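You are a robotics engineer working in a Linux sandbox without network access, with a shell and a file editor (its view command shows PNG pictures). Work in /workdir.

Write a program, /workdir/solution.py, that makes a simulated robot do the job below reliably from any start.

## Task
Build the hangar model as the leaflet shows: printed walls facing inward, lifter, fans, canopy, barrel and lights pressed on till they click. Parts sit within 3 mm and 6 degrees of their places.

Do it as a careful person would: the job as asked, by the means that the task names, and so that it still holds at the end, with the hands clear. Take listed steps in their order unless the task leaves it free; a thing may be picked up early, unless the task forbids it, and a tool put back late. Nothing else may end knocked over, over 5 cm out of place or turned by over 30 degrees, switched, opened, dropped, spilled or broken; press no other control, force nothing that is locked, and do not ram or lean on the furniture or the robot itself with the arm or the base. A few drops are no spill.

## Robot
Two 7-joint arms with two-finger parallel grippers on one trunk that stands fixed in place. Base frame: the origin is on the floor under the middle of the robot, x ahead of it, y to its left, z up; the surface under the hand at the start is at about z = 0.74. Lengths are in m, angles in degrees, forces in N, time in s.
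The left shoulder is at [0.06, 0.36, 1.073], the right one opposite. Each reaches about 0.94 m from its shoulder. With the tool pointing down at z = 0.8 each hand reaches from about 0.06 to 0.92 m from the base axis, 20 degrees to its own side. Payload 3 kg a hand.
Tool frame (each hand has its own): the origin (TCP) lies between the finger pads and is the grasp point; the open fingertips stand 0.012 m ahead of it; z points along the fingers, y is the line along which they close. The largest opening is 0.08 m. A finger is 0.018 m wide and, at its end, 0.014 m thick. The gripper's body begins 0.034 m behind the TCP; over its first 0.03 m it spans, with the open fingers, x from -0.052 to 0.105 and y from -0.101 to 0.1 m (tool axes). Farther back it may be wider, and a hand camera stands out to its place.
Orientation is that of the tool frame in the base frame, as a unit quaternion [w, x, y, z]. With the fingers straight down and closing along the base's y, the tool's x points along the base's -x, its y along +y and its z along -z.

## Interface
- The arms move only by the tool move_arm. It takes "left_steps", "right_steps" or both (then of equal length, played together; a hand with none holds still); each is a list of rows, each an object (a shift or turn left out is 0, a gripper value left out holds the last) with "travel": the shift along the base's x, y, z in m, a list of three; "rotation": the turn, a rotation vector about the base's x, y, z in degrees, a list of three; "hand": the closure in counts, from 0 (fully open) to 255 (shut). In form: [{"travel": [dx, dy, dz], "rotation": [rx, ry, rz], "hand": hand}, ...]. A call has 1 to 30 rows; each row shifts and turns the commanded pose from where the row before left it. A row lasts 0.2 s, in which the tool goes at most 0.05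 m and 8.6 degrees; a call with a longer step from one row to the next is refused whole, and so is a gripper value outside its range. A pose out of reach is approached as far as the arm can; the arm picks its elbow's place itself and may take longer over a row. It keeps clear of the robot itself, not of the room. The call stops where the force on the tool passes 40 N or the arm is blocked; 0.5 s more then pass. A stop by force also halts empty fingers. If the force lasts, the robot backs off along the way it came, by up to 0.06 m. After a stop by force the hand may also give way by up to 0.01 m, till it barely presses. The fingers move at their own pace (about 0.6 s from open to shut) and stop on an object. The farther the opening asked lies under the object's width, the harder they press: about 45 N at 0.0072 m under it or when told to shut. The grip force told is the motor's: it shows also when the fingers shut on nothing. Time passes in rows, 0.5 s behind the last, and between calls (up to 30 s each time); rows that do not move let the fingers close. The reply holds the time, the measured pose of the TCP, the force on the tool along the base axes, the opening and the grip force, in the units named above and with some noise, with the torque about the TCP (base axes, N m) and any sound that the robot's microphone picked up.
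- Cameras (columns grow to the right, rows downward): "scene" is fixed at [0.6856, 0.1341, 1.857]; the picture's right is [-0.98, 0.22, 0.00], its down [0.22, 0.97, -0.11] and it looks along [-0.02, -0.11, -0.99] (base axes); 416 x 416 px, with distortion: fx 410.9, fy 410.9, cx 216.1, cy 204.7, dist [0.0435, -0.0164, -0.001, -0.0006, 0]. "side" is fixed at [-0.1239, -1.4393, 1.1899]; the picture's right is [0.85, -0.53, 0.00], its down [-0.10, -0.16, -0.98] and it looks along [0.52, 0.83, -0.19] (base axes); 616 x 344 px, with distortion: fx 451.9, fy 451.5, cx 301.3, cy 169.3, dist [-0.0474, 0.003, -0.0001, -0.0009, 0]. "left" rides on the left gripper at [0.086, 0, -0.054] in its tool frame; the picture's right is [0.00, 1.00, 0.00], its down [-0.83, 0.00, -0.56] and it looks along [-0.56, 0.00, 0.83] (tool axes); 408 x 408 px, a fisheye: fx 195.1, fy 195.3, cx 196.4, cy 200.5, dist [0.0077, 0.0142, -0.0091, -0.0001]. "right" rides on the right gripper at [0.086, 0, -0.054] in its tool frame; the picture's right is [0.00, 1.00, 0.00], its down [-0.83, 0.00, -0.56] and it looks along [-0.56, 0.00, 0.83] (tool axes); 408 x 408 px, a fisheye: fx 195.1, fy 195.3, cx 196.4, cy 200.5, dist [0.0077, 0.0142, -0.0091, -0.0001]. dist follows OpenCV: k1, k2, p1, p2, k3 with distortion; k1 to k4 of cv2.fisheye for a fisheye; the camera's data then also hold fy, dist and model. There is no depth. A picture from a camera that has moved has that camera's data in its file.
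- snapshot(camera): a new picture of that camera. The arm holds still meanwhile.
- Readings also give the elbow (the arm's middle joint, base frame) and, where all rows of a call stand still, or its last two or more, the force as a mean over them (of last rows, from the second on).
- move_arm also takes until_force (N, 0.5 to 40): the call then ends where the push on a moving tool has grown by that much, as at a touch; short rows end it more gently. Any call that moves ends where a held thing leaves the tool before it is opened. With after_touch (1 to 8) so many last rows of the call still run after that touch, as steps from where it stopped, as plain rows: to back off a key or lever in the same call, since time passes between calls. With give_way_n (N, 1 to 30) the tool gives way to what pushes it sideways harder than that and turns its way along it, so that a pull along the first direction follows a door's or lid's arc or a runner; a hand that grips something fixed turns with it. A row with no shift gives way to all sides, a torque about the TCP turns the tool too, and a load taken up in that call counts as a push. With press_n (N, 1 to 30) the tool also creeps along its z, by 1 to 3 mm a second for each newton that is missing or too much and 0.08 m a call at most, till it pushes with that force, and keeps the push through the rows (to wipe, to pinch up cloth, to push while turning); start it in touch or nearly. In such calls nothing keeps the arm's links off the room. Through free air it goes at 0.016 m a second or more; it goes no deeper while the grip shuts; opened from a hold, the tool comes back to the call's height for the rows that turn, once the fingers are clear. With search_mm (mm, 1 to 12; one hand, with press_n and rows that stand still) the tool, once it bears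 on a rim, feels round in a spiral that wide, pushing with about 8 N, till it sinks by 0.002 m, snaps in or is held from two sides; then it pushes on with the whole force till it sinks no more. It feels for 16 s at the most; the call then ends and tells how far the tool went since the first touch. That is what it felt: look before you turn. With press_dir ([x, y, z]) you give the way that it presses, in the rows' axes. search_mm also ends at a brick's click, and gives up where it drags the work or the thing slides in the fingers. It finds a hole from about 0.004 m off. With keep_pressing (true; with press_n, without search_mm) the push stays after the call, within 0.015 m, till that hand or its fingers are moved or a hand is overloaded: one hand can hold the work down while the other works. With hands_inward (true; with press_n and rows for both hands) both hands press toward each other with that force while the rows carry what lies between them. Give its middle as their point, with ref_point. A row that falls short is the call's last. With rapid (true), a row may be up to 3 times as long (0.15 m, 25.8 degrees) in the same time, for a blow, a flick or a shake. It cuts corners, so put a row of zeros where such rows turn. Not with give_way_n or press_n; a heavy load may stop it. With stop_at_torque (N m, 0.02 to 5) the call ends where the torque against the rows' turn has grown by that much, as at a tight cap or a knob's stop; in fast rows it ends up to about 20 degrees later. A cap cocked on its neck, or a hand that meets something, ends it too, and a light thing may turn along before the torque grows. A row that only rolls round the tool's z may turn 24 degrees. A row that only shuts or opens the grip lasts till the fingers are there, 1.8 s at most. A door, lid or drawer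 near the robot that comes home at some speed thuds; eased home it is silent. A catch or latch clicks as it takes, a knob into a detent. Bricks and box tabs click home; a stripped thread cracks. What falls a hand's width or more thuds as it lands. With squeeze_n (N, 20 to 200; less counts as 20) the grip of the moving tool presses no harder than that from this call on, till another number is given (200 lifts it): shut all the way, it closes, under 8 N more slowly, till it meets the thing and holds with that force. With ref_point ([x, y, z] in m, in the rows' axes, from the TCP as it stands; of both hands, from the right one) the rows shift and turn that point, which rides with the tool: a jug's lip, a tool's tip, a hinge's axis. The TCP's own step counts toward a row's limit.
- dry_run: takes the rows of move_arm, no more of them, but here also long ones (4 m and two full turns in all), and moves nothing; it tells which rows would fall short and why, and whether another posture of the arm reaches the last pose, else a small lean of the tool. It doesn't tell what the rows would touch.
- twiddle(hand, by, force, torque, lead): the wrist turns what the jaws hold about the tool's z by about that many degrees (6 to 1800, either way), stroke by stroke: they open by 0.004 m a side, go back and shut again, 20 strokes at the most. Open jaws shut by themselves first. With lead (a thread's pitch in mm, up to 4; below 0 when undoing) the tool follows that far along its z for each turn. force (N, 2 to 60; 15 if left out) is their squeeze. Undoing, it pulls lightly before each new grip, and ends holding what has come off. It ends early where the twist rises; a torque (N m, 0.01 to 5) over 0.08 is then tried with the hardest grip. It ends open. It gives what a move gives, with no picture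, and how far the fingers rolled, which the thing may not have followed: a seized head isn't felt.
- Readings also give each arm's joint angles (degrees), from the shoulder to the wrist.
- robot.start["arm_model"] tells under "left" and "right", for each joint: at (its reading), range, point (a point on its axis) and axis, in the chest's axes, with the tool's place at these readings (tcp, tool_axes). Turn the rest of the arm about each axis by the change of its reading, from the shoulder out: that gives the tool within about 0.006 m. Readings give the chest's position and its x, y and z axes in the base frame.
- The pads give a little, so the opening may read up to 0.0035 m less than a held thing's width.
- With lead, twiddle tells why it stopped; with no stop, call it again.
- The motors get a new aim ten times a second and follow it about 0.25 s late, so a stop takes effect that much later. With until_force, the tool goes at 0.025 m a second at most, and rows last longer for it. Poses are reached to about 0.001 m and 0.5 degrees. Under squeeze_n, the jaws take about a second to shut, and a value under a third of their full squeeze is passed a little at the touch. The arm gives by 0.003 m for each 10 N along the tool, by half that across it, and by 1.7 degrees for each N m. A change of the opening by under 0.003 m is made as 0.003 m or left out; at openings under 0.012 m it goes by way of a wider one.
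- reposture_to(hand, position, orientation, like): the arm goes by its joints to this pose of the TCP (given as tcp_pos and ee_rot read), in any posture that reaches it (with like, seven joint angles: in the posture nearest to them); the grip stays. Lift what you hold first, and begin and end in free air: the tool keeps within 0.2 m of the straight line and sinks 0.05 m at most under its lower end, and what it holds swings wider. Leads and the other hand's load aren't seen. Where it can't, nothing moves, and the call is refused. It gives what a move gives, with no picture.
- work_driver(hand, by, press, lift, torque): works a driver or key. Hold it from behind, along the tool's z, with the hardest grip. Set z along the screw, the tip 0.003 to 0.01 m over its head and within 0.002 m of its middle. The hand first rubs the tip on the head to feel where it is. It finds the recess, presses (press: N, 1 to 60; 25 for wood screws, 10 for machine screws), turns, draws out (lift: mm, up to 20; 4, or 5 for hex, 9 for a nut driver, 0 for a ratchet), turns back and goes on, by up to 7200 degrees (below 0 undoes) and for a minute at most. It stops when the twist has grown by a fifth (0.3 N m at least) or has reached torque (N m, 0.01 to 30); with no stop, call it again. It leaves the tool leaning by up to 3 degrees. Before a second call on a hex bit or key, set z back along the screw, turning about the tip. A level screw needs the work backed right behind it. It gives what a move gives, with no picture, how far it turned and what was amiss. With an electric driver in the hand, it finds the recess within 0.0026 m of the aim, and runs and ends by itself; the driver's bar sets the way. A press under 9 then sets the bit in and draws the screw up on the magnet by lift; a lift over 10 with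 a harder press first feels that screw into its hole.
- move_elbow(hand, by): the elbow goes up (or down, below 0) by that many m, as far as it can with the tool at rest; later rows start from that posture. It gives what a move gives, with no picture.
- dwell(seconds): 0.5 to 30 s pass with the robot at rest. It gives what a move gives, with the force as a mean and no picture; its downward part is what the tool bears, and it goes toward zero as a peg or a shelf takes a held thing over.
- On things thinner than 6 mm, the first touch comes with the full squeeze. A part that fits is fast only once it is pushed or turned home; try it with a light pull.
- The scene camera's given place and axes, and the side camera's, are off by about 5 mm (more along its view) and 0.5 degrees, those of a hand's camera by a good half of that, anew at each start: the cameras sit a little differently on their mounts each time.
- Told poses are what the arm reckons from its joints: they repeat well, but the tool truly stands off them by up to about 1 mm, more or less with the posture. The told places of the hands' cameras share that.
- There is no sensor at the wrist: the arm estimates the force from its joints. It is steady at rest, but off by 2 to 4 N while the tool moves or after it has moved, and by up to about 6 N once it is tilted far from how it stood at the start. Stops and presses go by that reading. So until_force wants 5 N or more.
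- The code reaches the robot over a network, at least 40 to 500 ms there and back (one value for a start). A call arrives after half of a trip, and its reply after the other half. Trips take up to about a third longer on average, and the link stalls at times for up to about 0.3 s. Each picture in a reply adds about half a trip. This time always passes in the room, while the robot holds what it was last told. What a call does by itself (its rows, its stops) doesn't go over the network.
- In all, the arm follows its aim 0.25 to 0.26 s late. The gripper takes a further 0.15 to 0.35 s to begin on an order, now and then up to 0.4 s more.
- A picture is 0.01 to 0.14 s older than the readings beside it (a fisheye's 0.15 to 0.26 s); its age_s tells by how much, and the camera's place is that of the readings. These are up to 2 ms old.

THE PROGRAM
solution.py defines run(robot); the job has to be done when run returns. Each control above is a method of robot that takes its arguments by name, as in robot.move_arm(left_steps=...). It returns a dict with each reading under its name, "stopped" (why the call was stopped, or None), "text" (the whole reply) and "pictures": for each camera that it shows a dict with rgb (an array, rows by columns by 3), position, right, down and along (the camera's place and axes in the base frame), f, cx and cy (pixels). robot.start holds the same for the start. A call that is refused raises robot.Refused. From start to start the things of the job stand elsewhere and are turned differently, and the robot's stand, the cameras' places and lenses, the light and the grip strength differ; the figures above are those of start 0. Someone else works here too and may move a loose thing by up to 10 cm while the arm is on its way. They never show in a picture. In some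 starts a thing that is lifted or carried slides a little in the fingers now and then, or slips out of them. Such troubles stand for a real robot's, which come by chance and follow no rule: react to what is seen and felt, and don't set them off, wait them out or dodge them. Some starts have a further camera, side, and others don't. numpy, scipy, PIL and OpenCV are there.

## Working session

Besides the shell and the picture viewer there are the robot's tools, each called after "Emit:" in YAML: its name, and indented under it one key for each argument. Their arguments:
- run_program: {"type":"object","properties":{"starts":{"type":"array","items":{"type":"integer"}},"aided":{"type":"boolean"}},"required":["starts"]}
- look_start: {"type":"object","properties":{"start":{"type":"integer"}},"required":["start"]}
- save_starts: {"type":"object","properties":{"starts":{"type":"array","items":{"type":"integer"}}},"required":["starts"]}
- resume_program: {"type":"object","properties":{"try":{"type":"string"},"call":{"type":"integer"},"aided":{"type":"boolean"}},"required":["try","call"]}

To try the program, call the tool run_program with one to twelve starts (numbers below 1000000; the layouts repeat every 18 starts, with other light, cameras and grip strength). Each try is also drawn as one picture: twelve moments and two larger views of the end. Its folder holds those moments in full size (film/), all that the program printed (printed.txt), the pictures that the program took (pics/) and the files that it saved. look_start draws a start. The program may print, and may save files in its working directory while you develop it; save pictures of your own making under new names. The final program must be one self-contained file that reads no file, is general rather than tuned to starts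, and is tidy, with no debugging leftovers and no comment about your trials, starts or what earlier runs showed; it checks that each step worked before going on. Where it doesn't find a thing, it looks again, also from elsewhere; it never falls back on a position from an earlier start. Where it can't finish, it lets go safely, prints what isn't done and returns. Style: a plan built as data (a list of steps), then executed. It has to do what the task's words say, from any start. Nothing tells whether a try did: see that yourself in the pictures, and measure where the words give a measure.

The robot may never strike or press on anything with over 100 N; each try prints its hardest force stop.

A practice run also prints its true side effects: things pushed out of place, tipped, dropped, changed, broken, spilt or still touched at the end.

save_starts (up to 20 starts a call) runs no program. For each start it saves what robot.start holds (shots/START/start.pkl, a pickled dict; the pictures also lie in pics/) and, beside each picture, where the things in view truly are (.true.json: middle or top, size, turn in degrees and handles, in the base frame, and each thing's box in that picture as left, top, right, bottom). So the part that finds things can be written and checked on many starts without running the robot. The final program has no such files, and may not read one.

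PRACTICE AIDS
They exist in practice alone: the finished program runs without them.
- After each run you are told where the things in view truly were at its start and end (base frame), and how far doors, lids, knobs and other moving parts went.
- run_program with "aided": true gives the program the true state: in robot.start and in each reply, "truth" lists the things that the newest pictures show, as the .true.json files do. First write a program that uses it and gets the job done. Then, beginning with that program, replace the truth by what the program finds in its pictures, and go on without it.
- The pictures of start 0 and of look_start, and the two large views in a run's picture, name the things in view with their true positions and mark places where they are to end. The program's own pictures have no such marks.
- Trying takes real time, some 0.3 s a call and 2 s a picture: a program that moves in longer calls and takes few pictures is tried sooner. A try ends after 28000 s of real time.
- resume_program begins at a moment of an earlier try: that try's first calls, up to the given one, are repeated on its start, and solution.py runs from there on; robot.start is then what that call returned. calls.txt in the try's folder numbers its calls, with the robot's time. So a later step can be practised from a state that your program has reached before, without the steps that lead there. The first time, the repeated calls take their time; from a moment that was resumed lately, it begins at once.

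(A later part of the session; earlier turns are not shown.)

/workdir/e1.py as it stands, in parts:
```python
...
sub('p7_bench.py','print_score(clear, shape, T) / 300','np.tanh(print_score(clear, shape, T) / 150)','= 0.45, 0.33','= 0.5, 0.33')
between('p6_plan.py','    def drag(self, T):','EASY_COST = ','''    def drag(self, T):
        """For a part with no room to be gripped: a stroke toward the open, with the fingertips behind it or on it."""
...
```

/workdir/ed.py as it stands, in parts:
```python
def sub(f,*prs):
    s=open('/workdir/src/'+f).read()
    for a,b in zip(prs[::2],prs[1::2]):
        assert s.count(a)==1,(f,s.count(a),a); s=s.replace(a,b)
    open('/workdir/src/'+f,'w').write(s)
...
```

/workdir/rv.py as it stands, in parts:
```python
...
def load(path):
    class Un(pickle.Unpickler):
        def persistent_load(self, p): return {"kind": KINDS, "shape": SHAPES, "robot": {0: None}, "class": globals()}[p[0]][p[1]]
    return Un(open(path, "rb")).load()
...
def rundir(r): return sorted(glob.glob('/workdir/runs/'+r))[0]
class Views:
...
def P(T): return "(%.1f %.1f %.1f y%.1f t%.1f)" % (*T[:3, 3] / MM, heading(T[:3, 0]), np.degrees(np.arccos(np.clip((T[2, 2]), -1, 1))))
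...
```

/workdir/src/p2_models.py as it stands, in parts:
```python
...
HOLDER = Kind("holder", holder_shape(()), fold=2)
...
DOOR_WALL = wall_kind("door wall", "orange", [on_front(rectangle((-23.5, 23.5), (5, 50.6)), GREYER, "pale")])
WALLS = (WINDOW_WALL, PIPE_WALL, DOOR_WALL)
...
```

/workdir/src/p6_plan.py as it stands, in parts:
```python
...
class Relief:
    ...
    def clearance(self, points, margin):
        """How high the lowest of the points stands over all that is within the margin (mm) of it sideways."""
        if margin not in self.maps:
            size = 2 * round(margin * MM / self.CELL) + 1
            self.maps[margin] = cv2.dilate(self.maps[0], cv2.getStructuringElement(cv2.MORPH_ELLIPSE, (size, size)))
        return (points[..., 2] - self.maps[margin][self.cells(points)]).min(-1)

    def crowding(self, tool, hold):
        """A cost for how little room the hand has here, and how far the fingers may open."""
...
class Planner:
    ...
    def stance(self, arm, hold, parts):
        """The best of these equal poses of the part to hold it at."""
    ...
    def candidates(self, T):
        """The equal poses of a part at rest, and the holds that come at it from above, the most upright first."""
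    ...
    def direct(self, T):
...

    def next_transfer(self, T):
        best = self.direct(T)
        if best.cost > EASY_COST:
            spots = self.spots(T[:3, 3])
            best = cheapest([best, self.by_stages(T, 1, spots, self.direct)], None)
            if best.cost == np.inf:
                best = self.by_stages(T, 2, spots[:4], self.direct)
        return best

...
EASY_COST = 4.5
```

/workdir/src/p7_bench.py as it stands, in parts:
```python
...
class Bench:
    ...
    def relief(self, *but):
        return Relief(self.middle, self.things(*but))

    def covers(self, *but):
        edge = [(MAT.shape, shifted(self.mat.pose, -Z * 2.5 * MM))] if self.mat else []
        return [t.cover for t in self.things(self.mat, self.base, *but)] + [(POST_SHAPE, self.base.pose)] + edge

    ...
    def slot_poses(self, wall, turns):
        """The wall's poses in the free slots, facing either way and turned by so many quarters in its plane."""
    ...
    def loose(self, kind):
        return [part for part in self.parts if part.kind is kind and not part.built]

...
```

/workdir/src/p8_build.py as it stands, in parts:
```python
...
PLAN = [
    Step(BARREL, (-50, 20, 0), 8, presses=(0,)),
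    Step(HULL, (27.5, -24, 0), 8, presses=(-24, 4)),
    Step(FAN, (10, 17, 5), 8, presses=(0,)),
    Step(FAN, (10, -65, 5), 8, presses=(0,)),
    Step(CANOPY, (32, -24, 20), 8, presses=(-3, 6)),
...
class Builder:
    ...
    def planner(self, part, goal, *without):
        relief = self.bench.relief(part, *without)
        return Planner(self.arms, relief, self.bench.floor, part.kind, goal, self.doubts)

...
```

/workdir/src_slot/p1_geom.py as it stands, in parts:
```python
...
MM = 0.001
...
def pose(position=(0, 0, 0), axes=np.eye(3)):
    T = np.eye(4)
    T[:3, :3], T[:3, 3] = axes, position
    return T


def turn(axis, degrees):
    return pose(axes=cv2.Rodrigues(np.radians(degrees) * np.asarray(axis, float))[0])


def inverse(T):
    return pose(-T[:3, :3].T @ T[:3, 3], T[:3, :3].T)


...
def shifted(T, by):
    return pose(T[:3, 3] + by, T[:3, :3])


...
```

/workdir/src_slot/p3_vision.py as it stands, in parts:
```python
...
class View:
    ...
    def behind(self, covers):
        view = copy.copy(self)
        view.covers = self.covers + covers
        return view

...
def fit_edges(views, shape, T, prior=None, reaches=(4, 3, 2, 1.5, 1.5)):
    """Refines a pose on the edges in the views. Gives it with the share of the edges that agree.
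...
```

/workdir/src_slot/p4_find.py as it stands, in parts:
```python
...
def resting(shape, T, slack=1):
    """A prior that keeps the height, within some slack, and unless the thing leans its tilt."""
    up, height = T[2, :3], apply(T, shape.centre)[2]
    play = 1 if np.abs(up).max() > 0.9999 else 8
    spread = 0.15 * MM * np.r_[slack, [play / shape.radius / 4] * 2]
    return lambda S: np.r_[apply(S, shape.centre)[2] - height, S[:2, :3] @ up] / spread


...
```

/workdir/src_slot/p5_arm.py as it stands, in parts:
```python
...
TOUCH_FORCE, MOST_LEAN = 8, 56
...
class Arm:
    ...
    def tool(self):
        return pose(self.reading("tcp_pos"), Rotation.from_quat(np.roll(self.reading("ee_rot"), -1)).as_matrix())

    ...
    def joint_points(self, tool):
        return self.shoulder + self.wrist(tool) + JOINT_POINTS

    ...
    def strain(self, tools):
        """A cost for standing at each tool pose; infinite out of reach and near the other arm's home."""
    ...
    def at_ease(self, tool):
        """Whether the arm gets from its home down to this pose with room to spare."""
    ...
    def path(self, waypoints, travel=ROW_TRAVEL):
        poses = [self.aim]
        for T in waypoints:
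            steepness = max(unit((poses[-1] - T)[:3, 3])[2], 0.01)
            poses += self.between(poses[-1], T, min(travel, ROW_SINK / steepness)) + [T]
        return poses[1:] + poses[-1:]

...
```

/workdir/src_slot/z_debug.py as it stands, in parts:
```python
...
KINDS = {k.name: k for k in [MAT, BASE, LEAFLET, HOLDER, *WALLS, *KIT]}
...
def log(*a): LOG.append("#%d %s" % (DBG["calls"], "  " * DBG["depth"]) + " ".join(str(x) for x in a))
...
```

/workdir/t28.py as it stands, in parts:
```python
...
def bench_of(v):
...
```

```bash
cd /workdir && cat > t66.py <<'E'
exec(open('rv.py').read())
import sys
def St(x): return "%s%s c%.1f"%(x.arm.hand[0],P(x.tool@turn(Y,180)),x.cost) if x.arm else 'none'
def Tr(x): return "T%.1f %s > %s %s"%(x.cost,St(x.pick),St(x.place),x.final) if x.pick else "NONE"
V=Views('031_start73')
B=load(rundir('031_start73')+'/state10_493.pkl'); b=B.bench
w=b.loose(DOOR_WALL)[0]
d=[r for r in V.raw if 735<=r['call']][0]
w.pose=[T for k,T,bu in d['things'] if k is DOOR_WALL][0]
print(P(w.pose), [(k.name,P(T)) for k,T,bu in d['things'] if k in WALLS or k is HOLDER])
goal=b.slot_poses(w,[0]); print([P(T) for T in goal])
pl=B.planner(w,goal)
print(Tr(pl.direct(w.pose)))
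parts,holds=pl.candidates(w.pose)
for h in holds:
    lean=np.degrees(np.arccos(np.clip(-pl.goals[:, 2, :3] @ h.grasp[2, :3], -1, 1).max()))
    if lean>MOST_LEAN: continue
    for a in B.arms:
        out=[]
        for g in pl.goals:
            t=g@inverse(h.grasp)
            out.append("s%.1f j%.0f c%.1f e%d"%(a.strain(t[None])[0],pl.relief.clearance(a.joint_points(t),15)/MM,pl.relief.crowding(t,h)[0],a.at_ease(t)))
        print(np.round(inverse(h.grasp)[:3,3]/MM),round(lean),a.hand,St(pl.stance(a,h,parts)),out)
E
python3 t66.py; cat src/p5_arm.py | sed -n 1,125p
```

```text
(353.0 74.6 781.3 y-114.1 t90.1) [('holder', '(698.5 185.2 749.6 y89.9 t0.0)'), ('window wall', '(750.4 185.5 756.3 y-90.0 t0.0)'), ('pipe wall', '(698.4 185.6 756.3 y-90.0 t0.0)'), ('door wall', '(353.0 74.6 781.3 y-114.1 t90.1)')]
['(646.4 185.6 756.3 y90.0 t0.0)', '(646.4 185.6 756.3 y-90.0 t0.0)']
T6.7 l(395.8 31.8 785.0 y-44.7 t50.1) c1.8 > l(646.4 189.4 816.9 y-90.0 t40.0) c2.1 True
[ 5.  0. 60.] 50 left l(395.3 32.3 785.8 y-44.8 t40.1) c1.6 ['s2.0 j145 cinf e1', 'sinf j90 cinf e0']
[ 5.  0. 60.] 50 right r(395.3 32.3 785.8 y-44.8 t40.1) c1.8 ['sinf j172 cinf e0', 'sinf j41 cinf e1']
[ 7.  0. 61.] 50 left l(396.4 31.1 787.7 y-44.8 t40.1) c1.6 ['s2.0 j147 c1.9 e1', 'sinf j92 c1.9 e0']
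[ 7.  0. 61.] 50 right r(396.4 31.1 787.7 y-44.8 t40.1) c1.8 ['sinf j173 c1.9 e0', 'sinf j43 c1.9 e1']
[ 8.  0. 63.] 50 left l(397.3 30.2 789.2 y-44.8 t40.1) c1.6 ['s2.0 j148 c1.9 e1', 'sinf j93 c1.9 e0']
[ 8.  0. 63.] 50 right r(397.3 30.2 789.2 y-44.8 t40.1) c1.8 ['sinf j174 c1.9 e0', 'sinf j44 c1.9 e1']
[10.  0. 64.] 50 left l(398.2 29.3 790.7 y-44.8 t40.1) c1.6 ['s2.0 j150 c1.9 e1', 'sinf j94 c1.9 e0']
[10.  0. 64.] 50 right r(398.2 29.3 790.7 y-44.8 t40.1) c1.8 ['sinf j176 c1.9 e0', 'sinf j46 c1.9 e1']
[-15.   0.  60.] 50 left l(395.3 32.4 765.8 y-44.8 t40.1) c1.6 ['s2.0 j134 cinf e1', 'sinf j108 cinf e0']
[-15.   0.  60.] 50 right r(395.3 32.4 765.8 y-44.8 t40.1) c1.8 ['sinf j171 cinf e0', 'sinf j40 cinf e1']
[-13.   0.  61.] 50 left l(396.5 31.2 767.7 y-44.8 t40.1) c1.6 ['s2.0 j136 cinf e1', 'sinf j110 cinf e0']
[-13.   0.  61.] 50 right r(396.5 31.2 767.7 y-44.8 t40.1) c1.8 ['sinf j173 cinf e0', 'sinf j42 cinf e1']
[-12.   0.  63.] 50 left l(397.4 30.3 769.2 y-44.8 t40.1) c1.6 ['s2.0 j137 cinf e1', 'sinf j111 cinf e0']
[-12.   0.  63.] 50 right r(397.4 30.3 769.2 y-44.8 t40.1) c1.8 ['sinf j174 cinf e0', 'sinf j43 cinf e1']
[-10.   0.  64.] 50 left l(398.3 29.4 770.7 y-44.8 t40.1) c1.6 ['s2.0 j138 c1.9 e1', 'sinf j93 c1.9 e0']
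[-10.   0.  64.] 50 right r(398.3 29.4 770.7 y-44.8 t40.1) c1.8 ['sinf j175 c1.9 e0', 'sinf j44 c1.9 e1']
[23.  0. 58.] 50 left l(394.1 33.3 803.8 y-44.8 t40.1) c1.6 ['s2.0 j145 c0.4 e1', 'sinf j81 c0.4 e0']
[23.  0. 58.] 50 right r(394.1 33.3 803.8 y-44.8 t40.1) c1.8 ['sinf j170 c0.4 e0', 's2.0 j41 c0.4 e1']
[25.  0. 60.] 50 left l(395.3 32.2 805.8 y-44.8 t40.1) c1.6 ['s2.0 j147 c0.4 e1', 'sinf j83 c0.4 e0']
[25.  0. 60.] 50 right r(395.3 32.2 805.8 y-44.8 t40.1) c1.8 ['sinf j172 c0.4 e0', 's2.0 j43 c0.4 e1']
[27.  0. 61.] 50 left l(396.4 31.1 807.7 y-44.8 t40.1) c1.6 ['s2.0 j148 c0.0 e1', 'sinf j84 c0.0 e0']
[27.  0. 61.] 50 right r(396.4 31.1 807.7 y-44.8 t40.1) c1.8 ['sinf j174 c0.0 e0', 's2.0 j44 c0.0 e1']
[28.  0. 63.] 50 left l(397.3 30.1 809.2 y-44.8 t40.1) c1.6 ['s2.0 j150 c0.0 e1', 'sinf j86 c0.4 e0']
[28.  0. 63.] 50 right r(397.3 30.1 809.2 y-44.8 t40.1) c1.8 ['sinf j175 c0.0 e0', 's2.0 j46 c0.4 e1']
[30.  0. 64.] 50 left l(398.2 29.2 810.7 y-44.8 t40.1) c1.6 ['s2.0 j151 c0.0 e1', 'sinf j87 c0.4 e0']
[30.  0. 64.] 50 right r(398.2 29.2 810.7 y-44.8 t40.1) c1.8 ['sinf j176 c0.0 e0', 's2.0 j47 c0.4 e1']
[ 5.  0. 60.] 50 left none ['sinf j145 cinf e1', 's2.0 j90 cinf e1']
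[ 5.  0. 60.] 50 right r(395.3 32.3 785.8 y135.2 t40.1) c1.8 ['sinf j172 cinf e0', 'sinf j41 cinf e1']
[ 7.  0. 61.] 50 left none ['sinf j147 c1.9 e1', 's2.0 j92 c1.9 e1']
[ 7.  0. 61.] 50 right r(396.4 31.1 787.7 y135.2 t40.1) c1.8 ['sinf j173 c1.9 e0', 'sinf j43 c1.9 e1']
[ 8.  0. 63.] 50 left none ['sinf j148 c1.9 e1', 's2.0 j93 c1.9 e1']
[ 8.  0. 63.] 50 right r(397.3 30.2 789.2 y135.2 t40.1) c1.8 ['sinf j174 c1.9 e0', 'sinf j44 c1.9 e1']
[10.  0. 64.] 50 left none ['sinf j150 c1.9 e1', 's2.0 j94 c1.9 e1']
[10.  0. 64.] 50 right r(398.2 29.3 790.7 y135.2 t40.1) c1.8 ['sinf j176 c1.9 e0', 'sinf j46 c1.9 e1']
[-15.   0.  60.] 50 left none ['sinf j134 cinf e1', 's2.0 j108 cinf e1']
[-15.   0.  60.] 50 right none ['sinf j171 cinf e0', 'sinf j40 cinf e1']
[-13.   0.  61.] 50 left none ['sinf j136 cinf e1', 's2.0 j110 cinf e1']
[-13.   0.  61.] 50 right r(396.5 31.2 767.7 y135.2 t40.1) c3.7 ['sinf j173 cinf e0', 'sinf j42 cinf e1']
[-12.   0.  63.] 50 left none ['sinf j137 cinf e1', 's2.0 j111 cinf e1']
[-12.   0.  63.] 50 right r(397.4 30.3 769.2 y135.2 t40.1) c2.2 ['sinf j174 cinf e0', 'sinf j43 cinf e1']
[-10.   0.  64.] 50 left none ['sinf j138 c1.9 e1', 's2.0 j93 c1.9 e1']
[-10.   0.  64.] 50 right r(398.3 29.4 770.7 y135.2 t40.1) c2.2 ['sinf j175 c1.9 e0', 'sinf j44 c1.9 e1']
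[23.  0. 58.] 50 left none ['sinf j145 c0.4 e1', 's2.0 j81 c0.4 e1']
[23.  0. 58.] 50 right r(394.1 33.3 803.8 y135.2 t40.1) c1.8 ['sinf j170 c0.4 e0', 'sinf j41 c0.4 e1']
[25.  0. 60.] 50 left none ['sinf j147 c0.4 e1', 's2.0 j83 c0.4 e1']
[25.  0. 60.] 50 right r(395.3 32.2 805.8 y135.2 t40.1) c1.8 ['sinf j172 c0.4 e0', 'sinf j43 c0.4 e1']
[27.  0. 61.] 50 left none ['sinf j148 c0.0 e1', 's2.0 j84 c0.0 e1']
[27.  0. 61.] 50 right r(396.4 31.1 807.7 y135.2 t40.1) c1.8 ['sinf j174 c0.0 e0', 'sinf j44 c0.0 e1']
[28.  0. 63.] 50 left none ['sinf j150 c0.0 e1', 's2.0 j86 c0.4 e1']
[28.  0. 63.] 50 right r(397.3 30.1 809.2 y135.2 t40.1) c1.8 ['sinf j175 c0.0 e0', 'sinf j46 c0.4 e1']
[30.  0. 64.] 50 left none ['sinf j151 c0.0 e1', 's2.0 j87 c0.4 e1']
[30.  0. 64.] 50 right r(398.2 29.2 810.7 y135.2 t40.1) c1.8 ['sinf j176 c0.0 e0', 'sinf j47 c0.4 e1']
[ 2.  0. 59.] 40 left l(394.5 33.1 783.4 y-44.7 t50.1) c1.8 ['s1.7 j153 c1.9 e1', 'sinf j163 c1.9 e0']
[ 2.  0. 59.] 40 right r(394.5 33.1 783.4 y-44.7 t50.1) c2.0 ['sinf j190 c1.9 e0', 'sinf j52 c1.9 e1']
[ 4.  0. 61.] 40 left l(395.8 31.8 785.0 y-44.7 t50.1) c1.8 ['s1.7 j155 c0.4 e1', 'sinf j165 c0.4 e0']
[ 4.  0. 61.] 40 right r(395.8 31.8 785.0 y-44.7 t50.1) c2.0 ['sinf j192 c0.4 e0', 'sinf j54 c0.4 e1']
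[ 5.  0. 63.] 40 left l(397.2 30.4 786.6 y-44.7 t50.1) c1.8 ['s1.7 j157 c0.4 e1', 'sinf j131 c0.4 e0']
[ 5.  0. 63.] 40 right r(397.2 30.4 786.6 y-44.7 t50.1) c2.0 ['sinf j194 c0.4 e0', 'sinf j56 c0.4 e1']
[ 7.  0. 64.] 40 left l(398.3 29.3 787.9 y-44.7 t50.1) c1.8 ['s1.7 j158 c0.4 e1', 'sinf j133 c0.4 e0']
[ 7.  0. 64.] 40 right r(398.3 29.3 787.9 y-44.7 t50.1) c2.0 ['sinf j195 c0.4 e0', 'sinf j58 c0.4 e1']
[ 8.  0. 66.] 40 left l(399.3 28.2 789.2 y-44.7 t50.1) c1.8 ['s1.7 j160 c0.0 e1', 'sinf j134 c0.0 e0']
[ 8.  0. 66.] 40 right r(399.3 28.2 789.2 y-44.7 t50.1) c2.0 ['sinf j197 c0.0 e0', 'sinf j59 c0.0 e1']
[-18.   0.  59.] 40 left l(394.5 33.2 763.4 y-44.7 t50.1) c1.8 ['s1.7 j152 c1.9 e1', 'sinf j174 c1.9 e0']
[-18.   0.  59.] 40 right r(394.5 33.2 763.4 y-44.7 t50.1) c2.0 ['sinf j189 c1.9 e0', 'sinf j78 c1.9 e1']
[-16.   0.  61.] 40 left l(395.9 31.8 765.0 y-44.7 t50.1) c1.8 ['s1.7 j153 c0.4 e1', 'sinf j176 c0.4 e0']
[-16.   0.  61.] 40 right r(395.9 31.8 765.0 y-44.7 t50.1) c2.0 ['sinf j191 c0.4 e0', 'sinf j80 c0.4 e1']
[-15.   0.  63.] 40 left l(397.2 30.5 766.6 y-44.7 t50.1) c1.8 ['s1.7 j155 c0.4 e1', 'sinf j178 c0.4 e0']
[-15.   0.  63.] 40 right r(397.2 30.5 766.6 y-44.7 t50.1) c2.0 ['sinf j193 c0.4 e0', 'sinf j63 c0.4 e1']
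[-13.   0.  64.] 40 left l(398.3 29.4 767.9 y-44.7 t50.1) c1.8 ['s1.7 j157 c0.4 e1', 'sinf j180 c0.4 e0']
[-13.   0.  64.] 40 right r(398.3 29.4 767.9 y-44.7 t50.1) c2.0 ['sinf j195 c0.4 e0', 'sinf j65 c0.4 e1']
[-12.   0.  66.] 40 left l(399.4 28.3 769.2 y-44.7 t50.1) c1.9 ['s1.7 j158 c0.0 e1', 'sinf j181 c0.0 e0']
[-12.   0.  66.] 40 right r(399.4 28.3 769.2 y-44.7 t50.1) c2.0 ['sinf j196 c0.0 e0', 'sinf j66 c0.0 e1']
[22.  0. 59.] 40 left l(394.4 33.0 803.4 y-44.7 t50.1) c1.8 ['s1.7 j154 c0.4 e1', 'sinf j110 c0.4 e0']
[22.  0. 59.] 40 right r(394.4 33.0 803.4 y-44.7 t50.1) c2.0 ['sinf j190 c0.4 e0', 's1.8 j53 c0.4 e1']
[24.  0. 61.] 40 left l(395.8 31.7 805.0 y-44.7 t50.1) c1.8 ['s1.7 j156 c0.0 e1', 'sinf j111 c0.0 e0']
[24.  0. 61.] 40 right r(395.8 31.7 805.0 y-44.7 t50.1) c2.0 ['sinf j192 c0.0 e0', 's1.8 j55 c0.0 e1']
[25.  0. 63.] 40 left l(397.1 30.3 806.6 y-44.7 t50.1) c1.8 ['s1.7 j168 c0.0 e1', 'sinf j113 c0.4 e0']
[25.  0. 63.] 40 right r(397.1 30.3 806.6 y-44.7 t50.1) c2.0 ['sinf j194 c0.0 e0', 's1.8 j57 c0.4 e1']
[27.  0. 64.] 40 left l(398.2 29.2 807.9 y-44.7 t50.1) c1.8 ['s1.7 j170 c0.0 e1', 'sinf j115 c0.4 e0']
[27.  0. 64.] 40 right r(398.2 29.2 807.9 y-44.7 t50.1) c2.0 ['sinf j196 c0.0 e0', 's1.8 j59 c0.4 e1']
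[28.  0. 66.] 40 left l(399.3 28.1 809.2 y-44.7 t50.1) c1.8 ['s1.7 j171 c0.0 e1', 'sinf j116 c0.4 e0']
[28.  0. 66.] 40 right r(399.3 28.1 809.2 y-44.7 t50.1) c2.0 ['sinf j197 c0.0 e0', 's1.8 j60 c0.4 e1']
[ 2.  0. 59.] 40 left none ['sinf j153 c1.9 e1', 's1.7 j163 c1.9 e1']
[ 2.  0. 59.] 40 right none ['sinf j190 c1.9 e0', 'sinf j52 c1.9 e1']
[ 4.  0. 61.] 40 left none ['sinf j155 c0.4 e1', 's1.7 j165 c0.4 e1']
[ 4.  0. 61.] 40 right r(395.8 31.8 785.0 y135.3 t50.1) c4.0 ['sinf j192 c0.4 e0', 'sinf j54 c0.4 e1']
[ 5.  0. 63.] 40 left none ['sinf j157 c0.4 e1', 's1.7 j131 c0.4 e1']
[ 5.  0. 63.] 40 right r(397.2 30.4 786.6 y135.3 t50.1) c4.0 ['sinf j194 c0.4 e0', 'sinf j56 c0.4 e1']
[ 7.  0. 64.] 40 left none ['sinf j158 c0.4 e1', 's1.7 j133 c0.4 e1']
[ 7.  0. 64.] 40 right r(398.3 29.3 787.9 y135.3 t50.1) c2.5 ['sinf j195 c0.4 e0', 'sinf j58 c0.4 e1']
[ 8.  0. 66.] 40 left none ['sinf j160 c0.0 e1', 's1.7 j134 c0.0 e1']
[ 8.  0. 66.] 40 right r(399.3 28.2 789.2 y135.3 t50.1) c2.5 ['sinf j197 c0.0 e0', 'sinf j59 c0.0 e1']
[-18.   0.  59.] 40 left none ['sinf j152 c1.9 e1', 's1.7 j174 c1.9 e1']
[-18.   0.  59.] 40 right none ['sinf j189 c1.9 e0', 'sinf j78 c1.9 e1']
[-16.   0.  61.] 40 left none ['sinf j153 c0.4 e1', 's1.7 j176 c0.4 e1']
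[-16.   0.  61.] 40 right none ['sinf j191 c0.4 e0', 'sinf j80 c0.4 e1']
[-15.   0.  63.] 40 left none ['sinf j155 c0.4 e1', 's1.7 j178 c0.4 e1']
[-15.   0.  63.] 40 right none ['sinf j193 c0.4 e0', 'sinf j63 c0.4 e1']
[-13.   0.  64.] 40 left none ['sinf j157 c0.4 e1', 's1.7 j180 c0.4 e1']
[-13.   0.  64.] 40 right none ['sinf j195 c0.4 e0', 'sinf j65 c0.4 e1']
[-12.   0.  66.] 40 left none ['sinf j158 c0.0 e1', 's1.7 j181 c0.0 e1']
[-12.   0.  66.] 40 right none ['sinf j196 c0.0 e0', 'sinf j66 c0.0 e1']
[22.  0. 59.] 40 left none ['sinf j154 c0.4 e1', 's1.7 j110 c0.4 e1']
[22.  0. 59.] 40 right r(394.4 33.0 803.4 y135.3 t50.1) c2.1 ['sinf j190 c0.4 e0', 'sinf j53 c0.4 e1']
[24.  0. 61.] 40 left none ['sinf j156 c0.0 e1', 's1.7 j111 c0.0 e1']
[24.  0. 61.] 40 right r(395.8 31.7 805.0 y135.3 t50.1) c2.1 ['sinf j192 c0.0 e0', 'sinf j55 c0.0 e1']
[25.  0. 63.] 40 left none ['sinf j168 c0.0 e1', 's1.7 j113 c0.0 e1']
[25.  0. 63.] 40 right r(397.1 30.3 806.6 y135.3 t50.1) c2.1 ['sinf j194 c0.0 e0', 'sinf j57 c0.0 e1']
[27.  0. 64.] 40 left none ['sinf j170 c0.0 e1', 's1.7 j115 c0.0 e1']
[27.  0. 64.] 40 right r(398.2 29.2 807.9 y135.3 t50.1) c2.1 ['sinf j196 c0.0 e0', 'sinf j59 c0.0 e1']
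[28.  0. 66.] 40 left none ['sinf j171 c0.0 e1', 's1.7 j116 c0.0 e1']
[28.  0. 66.] 40 right r(399.3 28.1 809.2 y135.3 t50.1) c2.1 ['sinf j197 c0.0 e0', 'sinf j60 c0.0 e1']


# ---------------------------------------------------------------- the arms

DOWN = turn(Y, 180)
ROW_TRAVEL, ROW_SINK, ROW_TURN, MAX_ROWS = 0.035, 0.015, 8.0, 30
FULL_OPENING = 0.08
TOOL_LENGTH, WRIST_OFFSET, WRIST_REACH, LINK_RADIUS, HANDS_APART = 0.207, 0.088, 0.71, 0.11, 0.23
TOUCH_FORCE, MOST_LEAN = 8, 56


class Trouble(Exception):
    """Something went otherwise than planned; the step is tried again from what is seen."""


def tool_pose(position, yaw=0.0, pitch=0.0):
    """Fingers down; the camera looks toward the yaw, and the pitch swings the fingers that way."""
    return pose(position) @ turn(Z, yaw) @ turn(Y, -pitch) @ DOWN


def fingertips_at(point, yaw=0.0, pitch=0.0):
    """The tool's pose with the lowest part of its fingertips at the point."""
    return tool_pose(point, yaw, pitch) @ pose(-Z * FINGERTIP - X * np.sign(pitch) * 9 * MM)


class Chain:
    """An arm's joints, to foresee the postures that a path leads through. No joint may go left of the fence."""

    def __init__(self, model, chest):
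        self.first, self.limits, self.fence = np.array(model["at"]), np.transpose(model["range"]), np.inf
        self.axes, self.points = model["axis"] @ chest[:3, :3].T, apply(chest, model["point"])
        self.tool = chest @ pose(model["tcp"], np.transpose(model["tool_axes"]))

    def placed(self, angles):
        """The tool's pose, and each joint's axis and place."""
        T, axes, points = np.eye(4), [], []
        for axis, point, angle in zip(self.axes, self.points, np.radians(angles - self.first)):
            axes.append(T[:3, :3] @ axis)
            points.append(T[:3, :3] @ point + T[:3, 3])
            T = swung(T, axes[-1] * angle, points[-1])
        return T @ self.tool, np.array(axes), np.array(points)

    def follow(self, angles, poses, margin=1):
        """The angles after a path on which the joints move least. None if one nears a limit or the elbow swings out."""
        for goal in poses + 3 * poses[-1:]:
            tool, axes, points = self.placed(angles)
            slack = np.minimum(angles - self.limits[0], self.limits[1] - angles).min()
            if slack < 3 * margin or points[:, 1].max() > self.fence - 0.005 * margin or abs(axes[3, 2]) > 0.65:
                return None
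            rates = np.hstack([np.cross(axes, tool[:3, 3] - points), axes])
            miss = np.r_[(goal - tool)[:3, 3], rotation_vector(goal[:3, :3] @ tool[:3, :3].T)]
            angles = angles + np.degrees(rates @ np.linalg.solve(rates.T @ rates + 1e-6 * np.eye(6), miss))
        return angles if np.abs(miss).max() < MM else None


class Arm:
    """One arm. It keeps track of the pose it was last told (aim) and of what it holds."""

    def __init__(self, robot, hand):
        self.robot, self.hand, self.side = robot, hand, SIDE[hand]
        self.reply = robot.start
        self.aim = self.tool
        chest = pose(robot.start["chest position"], np.transpose(robot.start["chest axes"]))
        self.chain = Chain(robot.start["arm_model"][hand], chest)
        self.shoulder = self.chain.points[0]
        self.home = tool_pose(self.shoulder + (0.46, 0, 0.06))
        self.home_angles = self.chain.follow(self.chain.first, self.between(self.aim, self.home))
        self.mount = inverse(self.tool) @ told_camera_pose(robot.snapshot(camera=hand)["pictures"][hand])
        self.grey = 100.0
        self.load = self.grasp = self.first_grasp = self.source = None
        self.clicks = 0

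    def reading(self, name):
        return np.array(self.reply[f"{self.hand}_{name}"])

    @property
    def tool(self):
        return pose(self.reading("tcp_pos"), Rotation.from_quat(np.roll(self.reading("ee_rot"), -1)).as_matrix())

    @property
    def opening(self):
        return float(self.reading("opening"))

    def wrist(self, tools):
        """The way from the shoulder to the wrist joint."""
        z = tools[..., :3, 2]
        flange = tools[..., :3, 3] - TOOL_LENGTH * z - self.shoulder
        return flange - WRIST_OFFSET * unit(flange - z * (flange * z).sum(-1, keepdims=True))

    def joint_points(self, tool):
        return self.shoulder + self.wrist(tool) + JOINT_POINTS

    def posture(self, tools):
        """The wrist's distance from the shoulder, the tool's lean, and its yaw with the arm's own heading."""
        x, z, wrist = tools[..., :3, 0], tools[..., :3, 2], self.wrist(tools)
        ahead = heading(wrist.T)
        yaw = heading(((z - Z) * -x[..., 2:] / (1 - z[..., 2:] + 1e-9) - x).T)
        middle = ahead - 45 * self.side
        lean = np.degrees(np.arccos(np.clip(-z[..., 2], -1, 1)))
        return np.linalg.norm(wrist, axis=-1), lean, middle + wrapped(yaw - middle), ahead

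    def strain(self, tools):
        """A cost for standing at each tool pose; infinite out of reach and near the other arm's home."""
        stretch, lean, yaw, ahead = self.posture(tools)
        twist = np.abs(yaw - ahead + 45 * self.side)
        cost = 0.5 + np.abs(stretch - 0.5) + np.maximum(np.abs(stretch - 0.51) - 0.15, 0) / 0.04
        cost += lean / 40 + np.abs(yaw - ahead) / 400
        ends = tools[:, :2, 3], tools[:, :2, 3] - TOOL_LENGTH * tools[:, :2, 2]
        apart = np.linalg.norm(ends - self.home[:2, 3] * (1, -1), axis=-1).min(0) > HANDS_APART
        within = (stretch < WRIST_REACH) & (stretch > 0.24) & (twist < 152 - lean / 2) & (lean < MOST_LEAN)
        return np.where(within & apart, cost, np.inf)

    def between(self, A, B, travel=ROW_TRAVEL, swing=ROW_TURN):
        """Poses from A to B that turn the way the wrist can go."""
        a, b = (np.r_[T[:3, 3], swing_onto(-Z, T[:3, 2]), self.posture(T)[2]] for T in (A, B))
        angle = np.degrees(np.linalg.norm(b[3:6] - a[3:6])) + abs(b[6] - a[6])
        n = int(np.ceil(max(np.linalg.norm(b[:3] - a[:3]) / travel, angle / swing, 1)))
        return [pose(c[:3], cv2.Rodrigues(c[3:6])[0]) @ turn(Z, c[6]) @ DOWN for c in np.linspace(a, b, n + 1)[1:]]

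    def at_ease(self, tool):
        """Whether the arm gets from its home down to this pose with room to spare."""
        wrist = self.wrist(tool)
        if tool[2, 2] < -0.99 and wrist[0] > 0.4:
            return (self.shoulder + wrist)[1] < self.chain.fence - 0.015
        above = raised(tool, TABLE_Z + 0.13)
```

```bash
cd /workdir && python3 - <<'E'
from ed import *
sub('p6_plan.py','''    def next_transfer(self, T):
        best = self.direct(T)
        if best.cost > EASY_COST:
''','''    def next_transfer(self, T):
        """A wall topples easily, so it is set down on the way only where it has to be."""
        best = self.direct(T)
        if best.cost == np.inf or (best.cost > EASY_COST and self.kind not in WALLS):
''')
E
./sm.sh 031_start85 465 523; cat dev.py | head -20; grep -n "def bench_of" -A14 t28.py; grep -n "^def resting" -A22 src/p4_find.py;  grep -n "def wall_shape\|def wall_kind\|def wall" -A22 src/p2_models.py | head -60
```

```text
#465 STEP 10 door wall(47.5, 60, 0) clock 1023
#475 plan door wall(745.8 285.1 756.1 y-90.0 t0.0) (785.2 -35.7 765.7 y-90.5 t0.1) next_transfer
#477 = T4.5 left(745.9 285.1 815.6 y90.0 t0.0) c0.8 > left(482.2 127.8 800.0 y135.0 t0.0) c0.6 False 1.9s
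#500 plan door wall(483.0 127.6 740.4 y-45.2 t0.1) (785.2 -35.7 765.7 y-90.5 t0.1) next_transfer
#504 = T2.9 right(482.9 127.6 802.4 y-45.2 t0.1) c0.8 > right(785.2 -35.9 827.7 y-90.5 t0.1) c2.1 True 0.2s
IN #523 STEP 11 pipe wall(-95, 12.5, 0) clock 1156
import glob,json,sys,os
for _f in sorted(glob.glob('/workdir/src/p*.py')): exec(compile(open(_f).read(),_f,'exec'))
np.set_printoptions(precision=4,suppress=True,linewidth=170)
from rect import grid,gam
def pic(path):
    path=path.replace('.png','')
    d=json.load(open(path+'.json')); d['rgb']=cv2.imread(path+'.png')[:,:,::-1].copy(); return d
def overlay(view,shape,T,size=440,reach=1.5,pad=10,g=0.7,label=None):
    px=view.project(apply(T,shape.corners)); lo=np.maximum(px.min(0)-pad,0); hi=np.minimum(px.max(0)+pad,view.rgb.shape[1::-1])
    c=(lo+hi)/2; s=size/max((hi-lo).max(),10)
    M=np.array([[s,0,size/2-s*c[0]],[0,s,size/2-s*c[1]]])
    if view.fisheye: M=np.array([[-s,0,size/2+s*c[0]],[0,-s,size/2+s*c[1]]])
    im=gam(np.clip(cv2.warpAffine(view.rgb,M,(size,size),flags=cv2.INTER_CUBIC),0,255)[:,:,::-1],g).copy()
    m=match_edges(view,shape,T,reach)
    if m:
        for p,o,w in zip(m.pixels,m.offsets,m.weights):
            q=M@np.r_[p,1]; cv2.circle(im,(int(q[0]*16),int(q[1]*16)),16,(255,255,0) if w>.2 and abs(o)<.7 else (255,0,255),-1,cv2.LINE_AA,4)
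    if label: cv2.putText(im,label,(3,14),0,0.45,(0,255,255),1)
    return im
def ortho(view,T,xs,ys,z,res):
4:def bench_of(v):
5-    b=Bench([T for k,T,_ in v.things if k is BASE][0])
6-    for k,T,bu in v.things:
7-        t=Thing(k,T.copy(),bu)
8-        if k is MAT: b.mat=t
9-        elif k is LEAFLET: b.leaflet=t
10-        elif k is HOLDER: b.holder=t
11-        elif k is not BASE: b.parts.append(t)
12-    return b
13-if __name__=='__main__':
14- for pat in sys.argv[1:]:
15-  for d in sorted(glob.glob('runs/'+pat)):
16-    if not os.path.exists(d+'/views.pkl'): continue
17-    V=Views(os.path.basename(d)); out=[]; seen=set()
18-    for m in re.finditer(r'(?:locate|follow) (\w+)\((\S+) (\S+) (\S+) .*\[v(\d+) v(\d+) v(\d+)\]',open(d+'/log.txt').read()):
132:def resting(shape, T, slack=1):
133-    """A prior that keeps the height, within some slack, and unless the thing leans its tilt."""
134-    up, height = T[2, :3], apply(T, shape.centre)[2]
135-    play = 1 if np.abs(up).max() > 0.9999 else 8
136-    spread = 0.15 * MM * np.r_[slack, [play / shape.radius / 4] * 2]
137-    return lambda S: np.r_[apply(S, shape.centre)[2] - height, S[:2, :3] @ up] / spread
138-
139-
140-class Witness:
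141-    """A view's evidence for the paints of a shape, with what is known to be something else left out."""
142-
143-    def __init__(self, view, covers):
144-        self.view, self.covers = view.behind(covers), [cover for cover in covers if cover[0] is not MAT.shape]
145-        mask = view.mask(self.covers)
146-        self.masks = cv2.merge([mask, 0.6 * mask + 0.4 * view.mask([])])
147-
148-    def sees(self, point):
149-        return sample(self.masks, self.view.project(point)[None, None])[0, 0, 0] > 0.5
150-
151-    def says(self, paint, pixels, goodwill):
152-        """For each pixel: the evidence, with the goodwill added where it is in sight, and the pixel's weight."""
153-        said = sample(self.masks, pixels)
154-        said[..., 0] *= sample(self.view.evidence(paint), pixels) + goodwill
60:def wall_shape(ground, prints):
61-    marks = [on_front(rectangle((-40.4, 40.4), heights), None, paint)
62-             for heights, paint in (((0.1, 4.8), "dark"), ((4.8, 61.8), ground), ((61.8, 67.9), "dark"))]
63-    marks += [Mark([(-x, -1.5, z), (x, -1.5, z)], DARKER, -Y, closed=False) for x, z in ((40, 61.8), (-40, 4.8))]
64-    return Shape([box((-40.5, 40.5), (-1.5, 1.5), (0, 68), "pale")], marks + prints, spacing=1.5, grain=3)
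65-
66-
67-def pipe(x, z, tint, paint):
68-    return on_front([(x, z), (32.5, z), (32.5, z + 4), (x + 4, z + 4), (x + 4, 62), (x, 62)], tint, paint)
69-
70-
71-def holder_shape(filled):
72-    ridges = [box((-40, 40), sorted((y + 2 * s, y + 9 * s)), (6, 20), "wood") for y in SLOTS for s in (1, -1)]
73-    walls = [box((-40.5, 40.5), (y - 1.5, y + 1.5), (6, 74)) for y in filled]
74-    return Shape([box((-40, 40), (-70, 70), (0, 6), "wood")] + ridges + walls, spacing=2, grain=6)
75-
76-
77-def leaflet_shape():
78-    profile = [(0, 0), (193, 0), (193, 265), (158, 265), (0, 8)]
79-    return Shape([Solid(*([(x, y, z) for y, z in profile] for x in (-212, 212)), "white")], spacing=8, grain=20)
80-
81-
82-def fan_shape():
--
123:def wall_kind(name, ground, prints):
124-    grips = [Grip((x, 0, 56), 3, cost=abs(x) / 30) for x in (0, -20, 20)]
125-    return Kind(name, wall_shape(ground, prints), grips, (Y, -Y, X, -X, Z))
126-
127-
128-ROUND = 24
129-BASE = Kind("base", base_shape(), [Grip((*POSTS[1], 57), 6.5, X)])
130-MAT = Kind("mat", Shape([box((-400, 400), (-150, 150), (-10, 0), "dark", "green")], spacing=8, grain=20))
131-LEAFLET = Kind("leaflet", leaflet_shape())
132-HOLDER = Kind("holder", holder_shape(()), fold=2)
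133-FULL_HOLDER = holder_shape(SLOTS)
134-BARREL = Kind("barrel", Shape([cylinder(10.9, (0, 30), "red")], grain=2),
135-              [Grip((0, 0, 18), 21.5), Grip((0, 0, 15), 30, Z, 0.5)], (Z, X, -Z), ROUND)
136-HULL = Kind("lifter", hull_shape(), [Grip((-9, 0, 12), 32), Grip((9, 0, 12), 32, cost=0.3)])
137-FAN = Kind("fan", fan_shape(), [Grip((0, 0, 7), 20.5), Grip((0, 0, 6.4), 12.8, Z, 0.5)], (Z, X, -Z), ROUND)
138-CANOPY = Kind("canopy", canopy_shape(), [Grip((0, 0, 7), 20), Grip((0, 0, 6), 26, X, 0.6)], (Z, X, Y, -X, -Y, -Z))
139-PILLAR = Kind("pillar", pillar_shape(),
140-              [Grip((0, 0, 57), 22), Grip((0, 0, 40), 22, cost=0.3), Grip((0, 0, 35), 70, Z, 0.5)], (Z, X), 4, True)
141-RAIL = Kind("rail", rail_shape(), [Grip((x, 47.5, 5), 22, cost=abs(x + 30) / 60) for x in (-30, -65, 30, 65)]
142-            + [Grip((-95, y, 5), 22, X, 1.3 - y / 100) for y in (10, -12, -42)])
143-LIGHT = Kind("light", light_shape(), [Grip((0, 0, 8), 16.2)], (Z, X), ROUND)
144-WINDOW_WALL = wall_kind("window wall", "pale", [
145-    on_front(rectangle((x - 8.5, x + 8.5), (31, 52.7)), DARKER, "slate") for x in (-20, 0, 20)])
```

```bash
cd /workdir && cat > t67.py <<'E'
# edge-on refit of walls at the pick: variants
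import sys; _a=sys.argv; sys.argv=[_a[0]]
exec(open('t28.py').read().split("if __name__")[0])
for pat in _a[1:]:
  for d in sorted(glob.glob('runs/'+pat)):
    V=Views(os.path.basename(d))
    for m in re.finditer(r'resting_pose (\w+ wall)\(\S+ \S+ \S+ \S+ t(\S+)\) .*\[v(\d+) v(\d+)\]',open(d+'/log.txt').read()):
        if float(m[2])>5: continue
        vs=[V[int(m[3])],V[int(m[4])]]; b=bench_of(vs[0]); w=b.loose(KINDS[m[1]])[0]; T=w.pose; sh=w.kind.shape
        vs=[v.behind(b.covers(w)) for v in vs]
        out=[]
        for use,sl in (([vs[0]],1),([vs[1]],1),(vs,3)):
            o=[]
            for k in (0,-2,2):
                S,s=fit_edges(use,sh,shifted(T,Y*k*MM),resting(sh,T,sl))
                o.append("%4.1f/%02d"%((S-T)[1,3]/MM,s*100))
            out.append(' '.join(o))
        print(os.path.basename(d)[-2:],m[1][:4],"%.1f"%(T[1,3]/MM%10),' | '.join(out))
E
python3 t67.py '031_*' '025_start6[56]' '022_start55'; cat > t68.py <<'E'
exec(open('t66.py').read().split("V=Views")[0])
for r in sys.argv[1:]:
    B=load(glob.glob(rundir(r)+'/state10_*')[0]); b=B.bench; w=b.loose(DOOR_WALL)[0]
    print(r,Tr(B.planner(w,b.base.pose@PLAN[10].place).next_transfer(w.pose)))
E
python3 t68.py 031_start85 031_start75 031_start73 031_start83
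```

```text
031_start85 T6.7 l(745.6 289.3 824.0 y-90.0 t20.0) c1.3 > l(785.2 -31.6 833.4 y-90.5 t19.9) c3.6 True
031_start75 T4.4 l(695.8 235.8 815.5 y-90.0 t10.0) c1.0 > l(731.5 -89.3 825.2 y-89.6 t9.8) c2.8 True
031_start73 T4.2 r(646.4 165.6 822.8 y90.0 t0.0) c1.8 > r(723.4 -158.2 832.1 y90.1 t0.1) c1.4 True
031_start83 T4.2 l(646.1 237.0 815.3 y-89.8 t10.0) c1.0 > l(723.0 -86.0 825.7 y-90.0 t9.8) c2.5 TrueTraceback (most recent call last):
  File "/workdir/t67.py", line 3, in <module>
    exec(open('t28.py').read().split("if __name__")[0])
    ~~~~^^^^^^^^^^^^^^^^^^^^^^^^^^^^^^^^^^^^^^^^^^^^^^^
  File "<string>", line 2
    exec(open('t23.py').read().split("
                                     ^
SyntaxError: unterminated string literal (detected at line 2)
```

```bash
cd /workdir && sed -n 4,12p t28.py > bo.py && python3 - <<'E'
s=open('t67.py').read()
s=s.replace('''exec(open('t28.py').read().split("if __name__")[0])''','''exec(open('rv.py').read()); exec(open('bo.py').read()); import re''')
open('t67.py','w').write(s)
E
python3 t67.py '031_*' '025_start6[56]' '022_start55'
```

```text
72 door 5.2 -1.0/83 -1.0/83 -1.0/83 | -1.0/79 -1.0/79  0.9/79 | -0.8/79 -0.9/79  0.7/78
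72 pipe 5.4 -1.4/84 -1.4/84 -1.4/84 | -0.7/85 -0.7/85 -0.7/85 | -0.9/83 -0.9/83 -0.9/83
72 wind 5.4 -0.8/83 -0.8/83 -0.8/83 | -0.8/84 -0.8/84 -0.8/84 | -0.8/82 -0.8/82 -0.6/80
73 door 5.4 -2.9/86 -2.9/86 -2.9/86 |  0.0/80  0.0/80  0.0/80 |  0.1/76 -2.9/73  0.1/76
73 door 1.9 -0.2/84 -0.2/84 -0.2/84 | -0.6/85 -0.6/85 -0.6/85 | -0.7/82 -0.7/82 -0.7/82
75 door 5.2 -0.6/85 -0.6/85 -0.6/85 | -0.6/77 -0.6/77  2.0/73 | -1.0/80 -1.0/80 -0.8/79
75 pipe 5.4 -0.5/81 -0.5/81 -0.5/81 | -0.0/81 -1.1/80 -0.0/81 |  0.1/81  0.1/80  0.1/81
75 wind 5.2 -0.7/87 -0.7/87 -0.7/87 | -0.9/87 -0.9/87 -0.8/87 | -0.8/86 -0.8/86 -0.8/86
79 door 5.3 -0.4/77 -0.4/77 -0.4/77 | -0.1/78  1.1/78  1.1/78 | -0.2/76 -0.2/76  1.2/75
79 pipe 5.5 -1.3/74 -1.3/74 -1.3/73 |  0.7/77  0.7/77  0.7/77 | -1.0/74 -1.0/74  0.7/75
79 wind 5.4 -0.7/77 -0.7/77 -0.7/77 | -0.4/76 -0.4/76  0.9/75 | -0.4/74 -0.4/74  1.1/74
83 door 6.5 -1.0/78 -1.0/78  0.8/79 | -1.0/77 -1.0/77 -1.4/75 | -1.0/77 -1.0/77  0.7/75
83 door 5.0  0.4/91  0.4/91  0.4/91 | -0.1/88 -0.1/88 -0.1/88 |  0.3/85  0.3/85  0.3/85
83 door 3.8 -0.2/72 -0.2/72 -0.2/72 | -0.1/66 -0.8/33  2.4/30 | -0.1/69 -0.1/69  1.9/35
83 pipe 6.6 -0.6/82 -0.6/82 -0.6/82 | -0.6/82 -0.6/82 -0.6/82 | -0.6/81 -0.6/81 -0.6/81
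83 wind 6.5 -0.4/85 -0.4/85 -0.4/85 | -0.8/87 -0.8/87 -0.8/86 | -0.8/84 -0.8/84 -0.8/84
85 door 5.1 -0.3/69 -0.3/69  1.1/69 | -0.6/74 -0.6/74  1.0/75 | -0.2/73 -0.2/73  1.2/73
85 door 7.6 -0.0/91 -0.0/91 -0.0/91 | -0.2/87 -0.2/87 -0.2/87 |  0.2/85  0.1/85  0.2/85
85 pipe 5.4 -0.7/76 -0.7/76 -0.7/76 | -0.3/75 -0.3/76  1.1/75 | -0.6/72 -0.5/73 -0.5/73
85 wind 5.3 -0.5/67 -0.5/67  0.6/69 | -0.5/66  1.0/67  1.1/67 | -0.5/72 -0.5/72  1.0/69
88 door 6.1 -0.7/84 -0.7/84 -0.7/84 | -0.8/78 -0.8/78 -0.8/78 | -0.7/80 -0.7/80 -0.7/80
88 pipe 6.1 -1.1/78 -1.1/78 -1.1/78 | -0.8/82 -0.8/82 -0.8/82 | -0.8/76 -0.8/76 -0.8/76
88 wind 6.4 -1.1/84 -1.1/84 -1.1/83 | -1.1/80 -1.1/80 -1.0/80 | -1.1/72 -1.1/72 -1.1/72
65 wind 5.3 -0.8/82 -0.8/82 -0.8/82 | -0.4/80 -0.4/80  1.4/79 | -0.4/75 -0.5/75 -0.4/75
65 pipe 5.3 -0.6/86 -0.6/86 -0.6/85 | -0.5/78 -0.5/78  1.3/76 | -0.5/82 -0.5/82 -0.5/82
65 door 5.4 -0.5/86 -0.5/86 -0.5/86 | -2.0/73 -2.0/73  1.9/72 | -0.0/79  0.1/79  1.7/77
66 wind 4.4 -0.4/88 -0.4/88 -0.4/88 |  1.3/80 -0.6/79  1.3/80 | -0.4/80 -0.4/80  1.2/81
66 pipe 4.4 -0.6/82 -0.6/82  0.9/82 |  1.5/77 -0.2/78  1.5/77 | -0.5/72 -0.5/72  1.0/71
66 door 4.4 -1.0/88 -1.0/88 -1.0/88 |  0.3/80  0.3/80  0.3/80 |  0.4/81  0.4/81  0.4/81
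```

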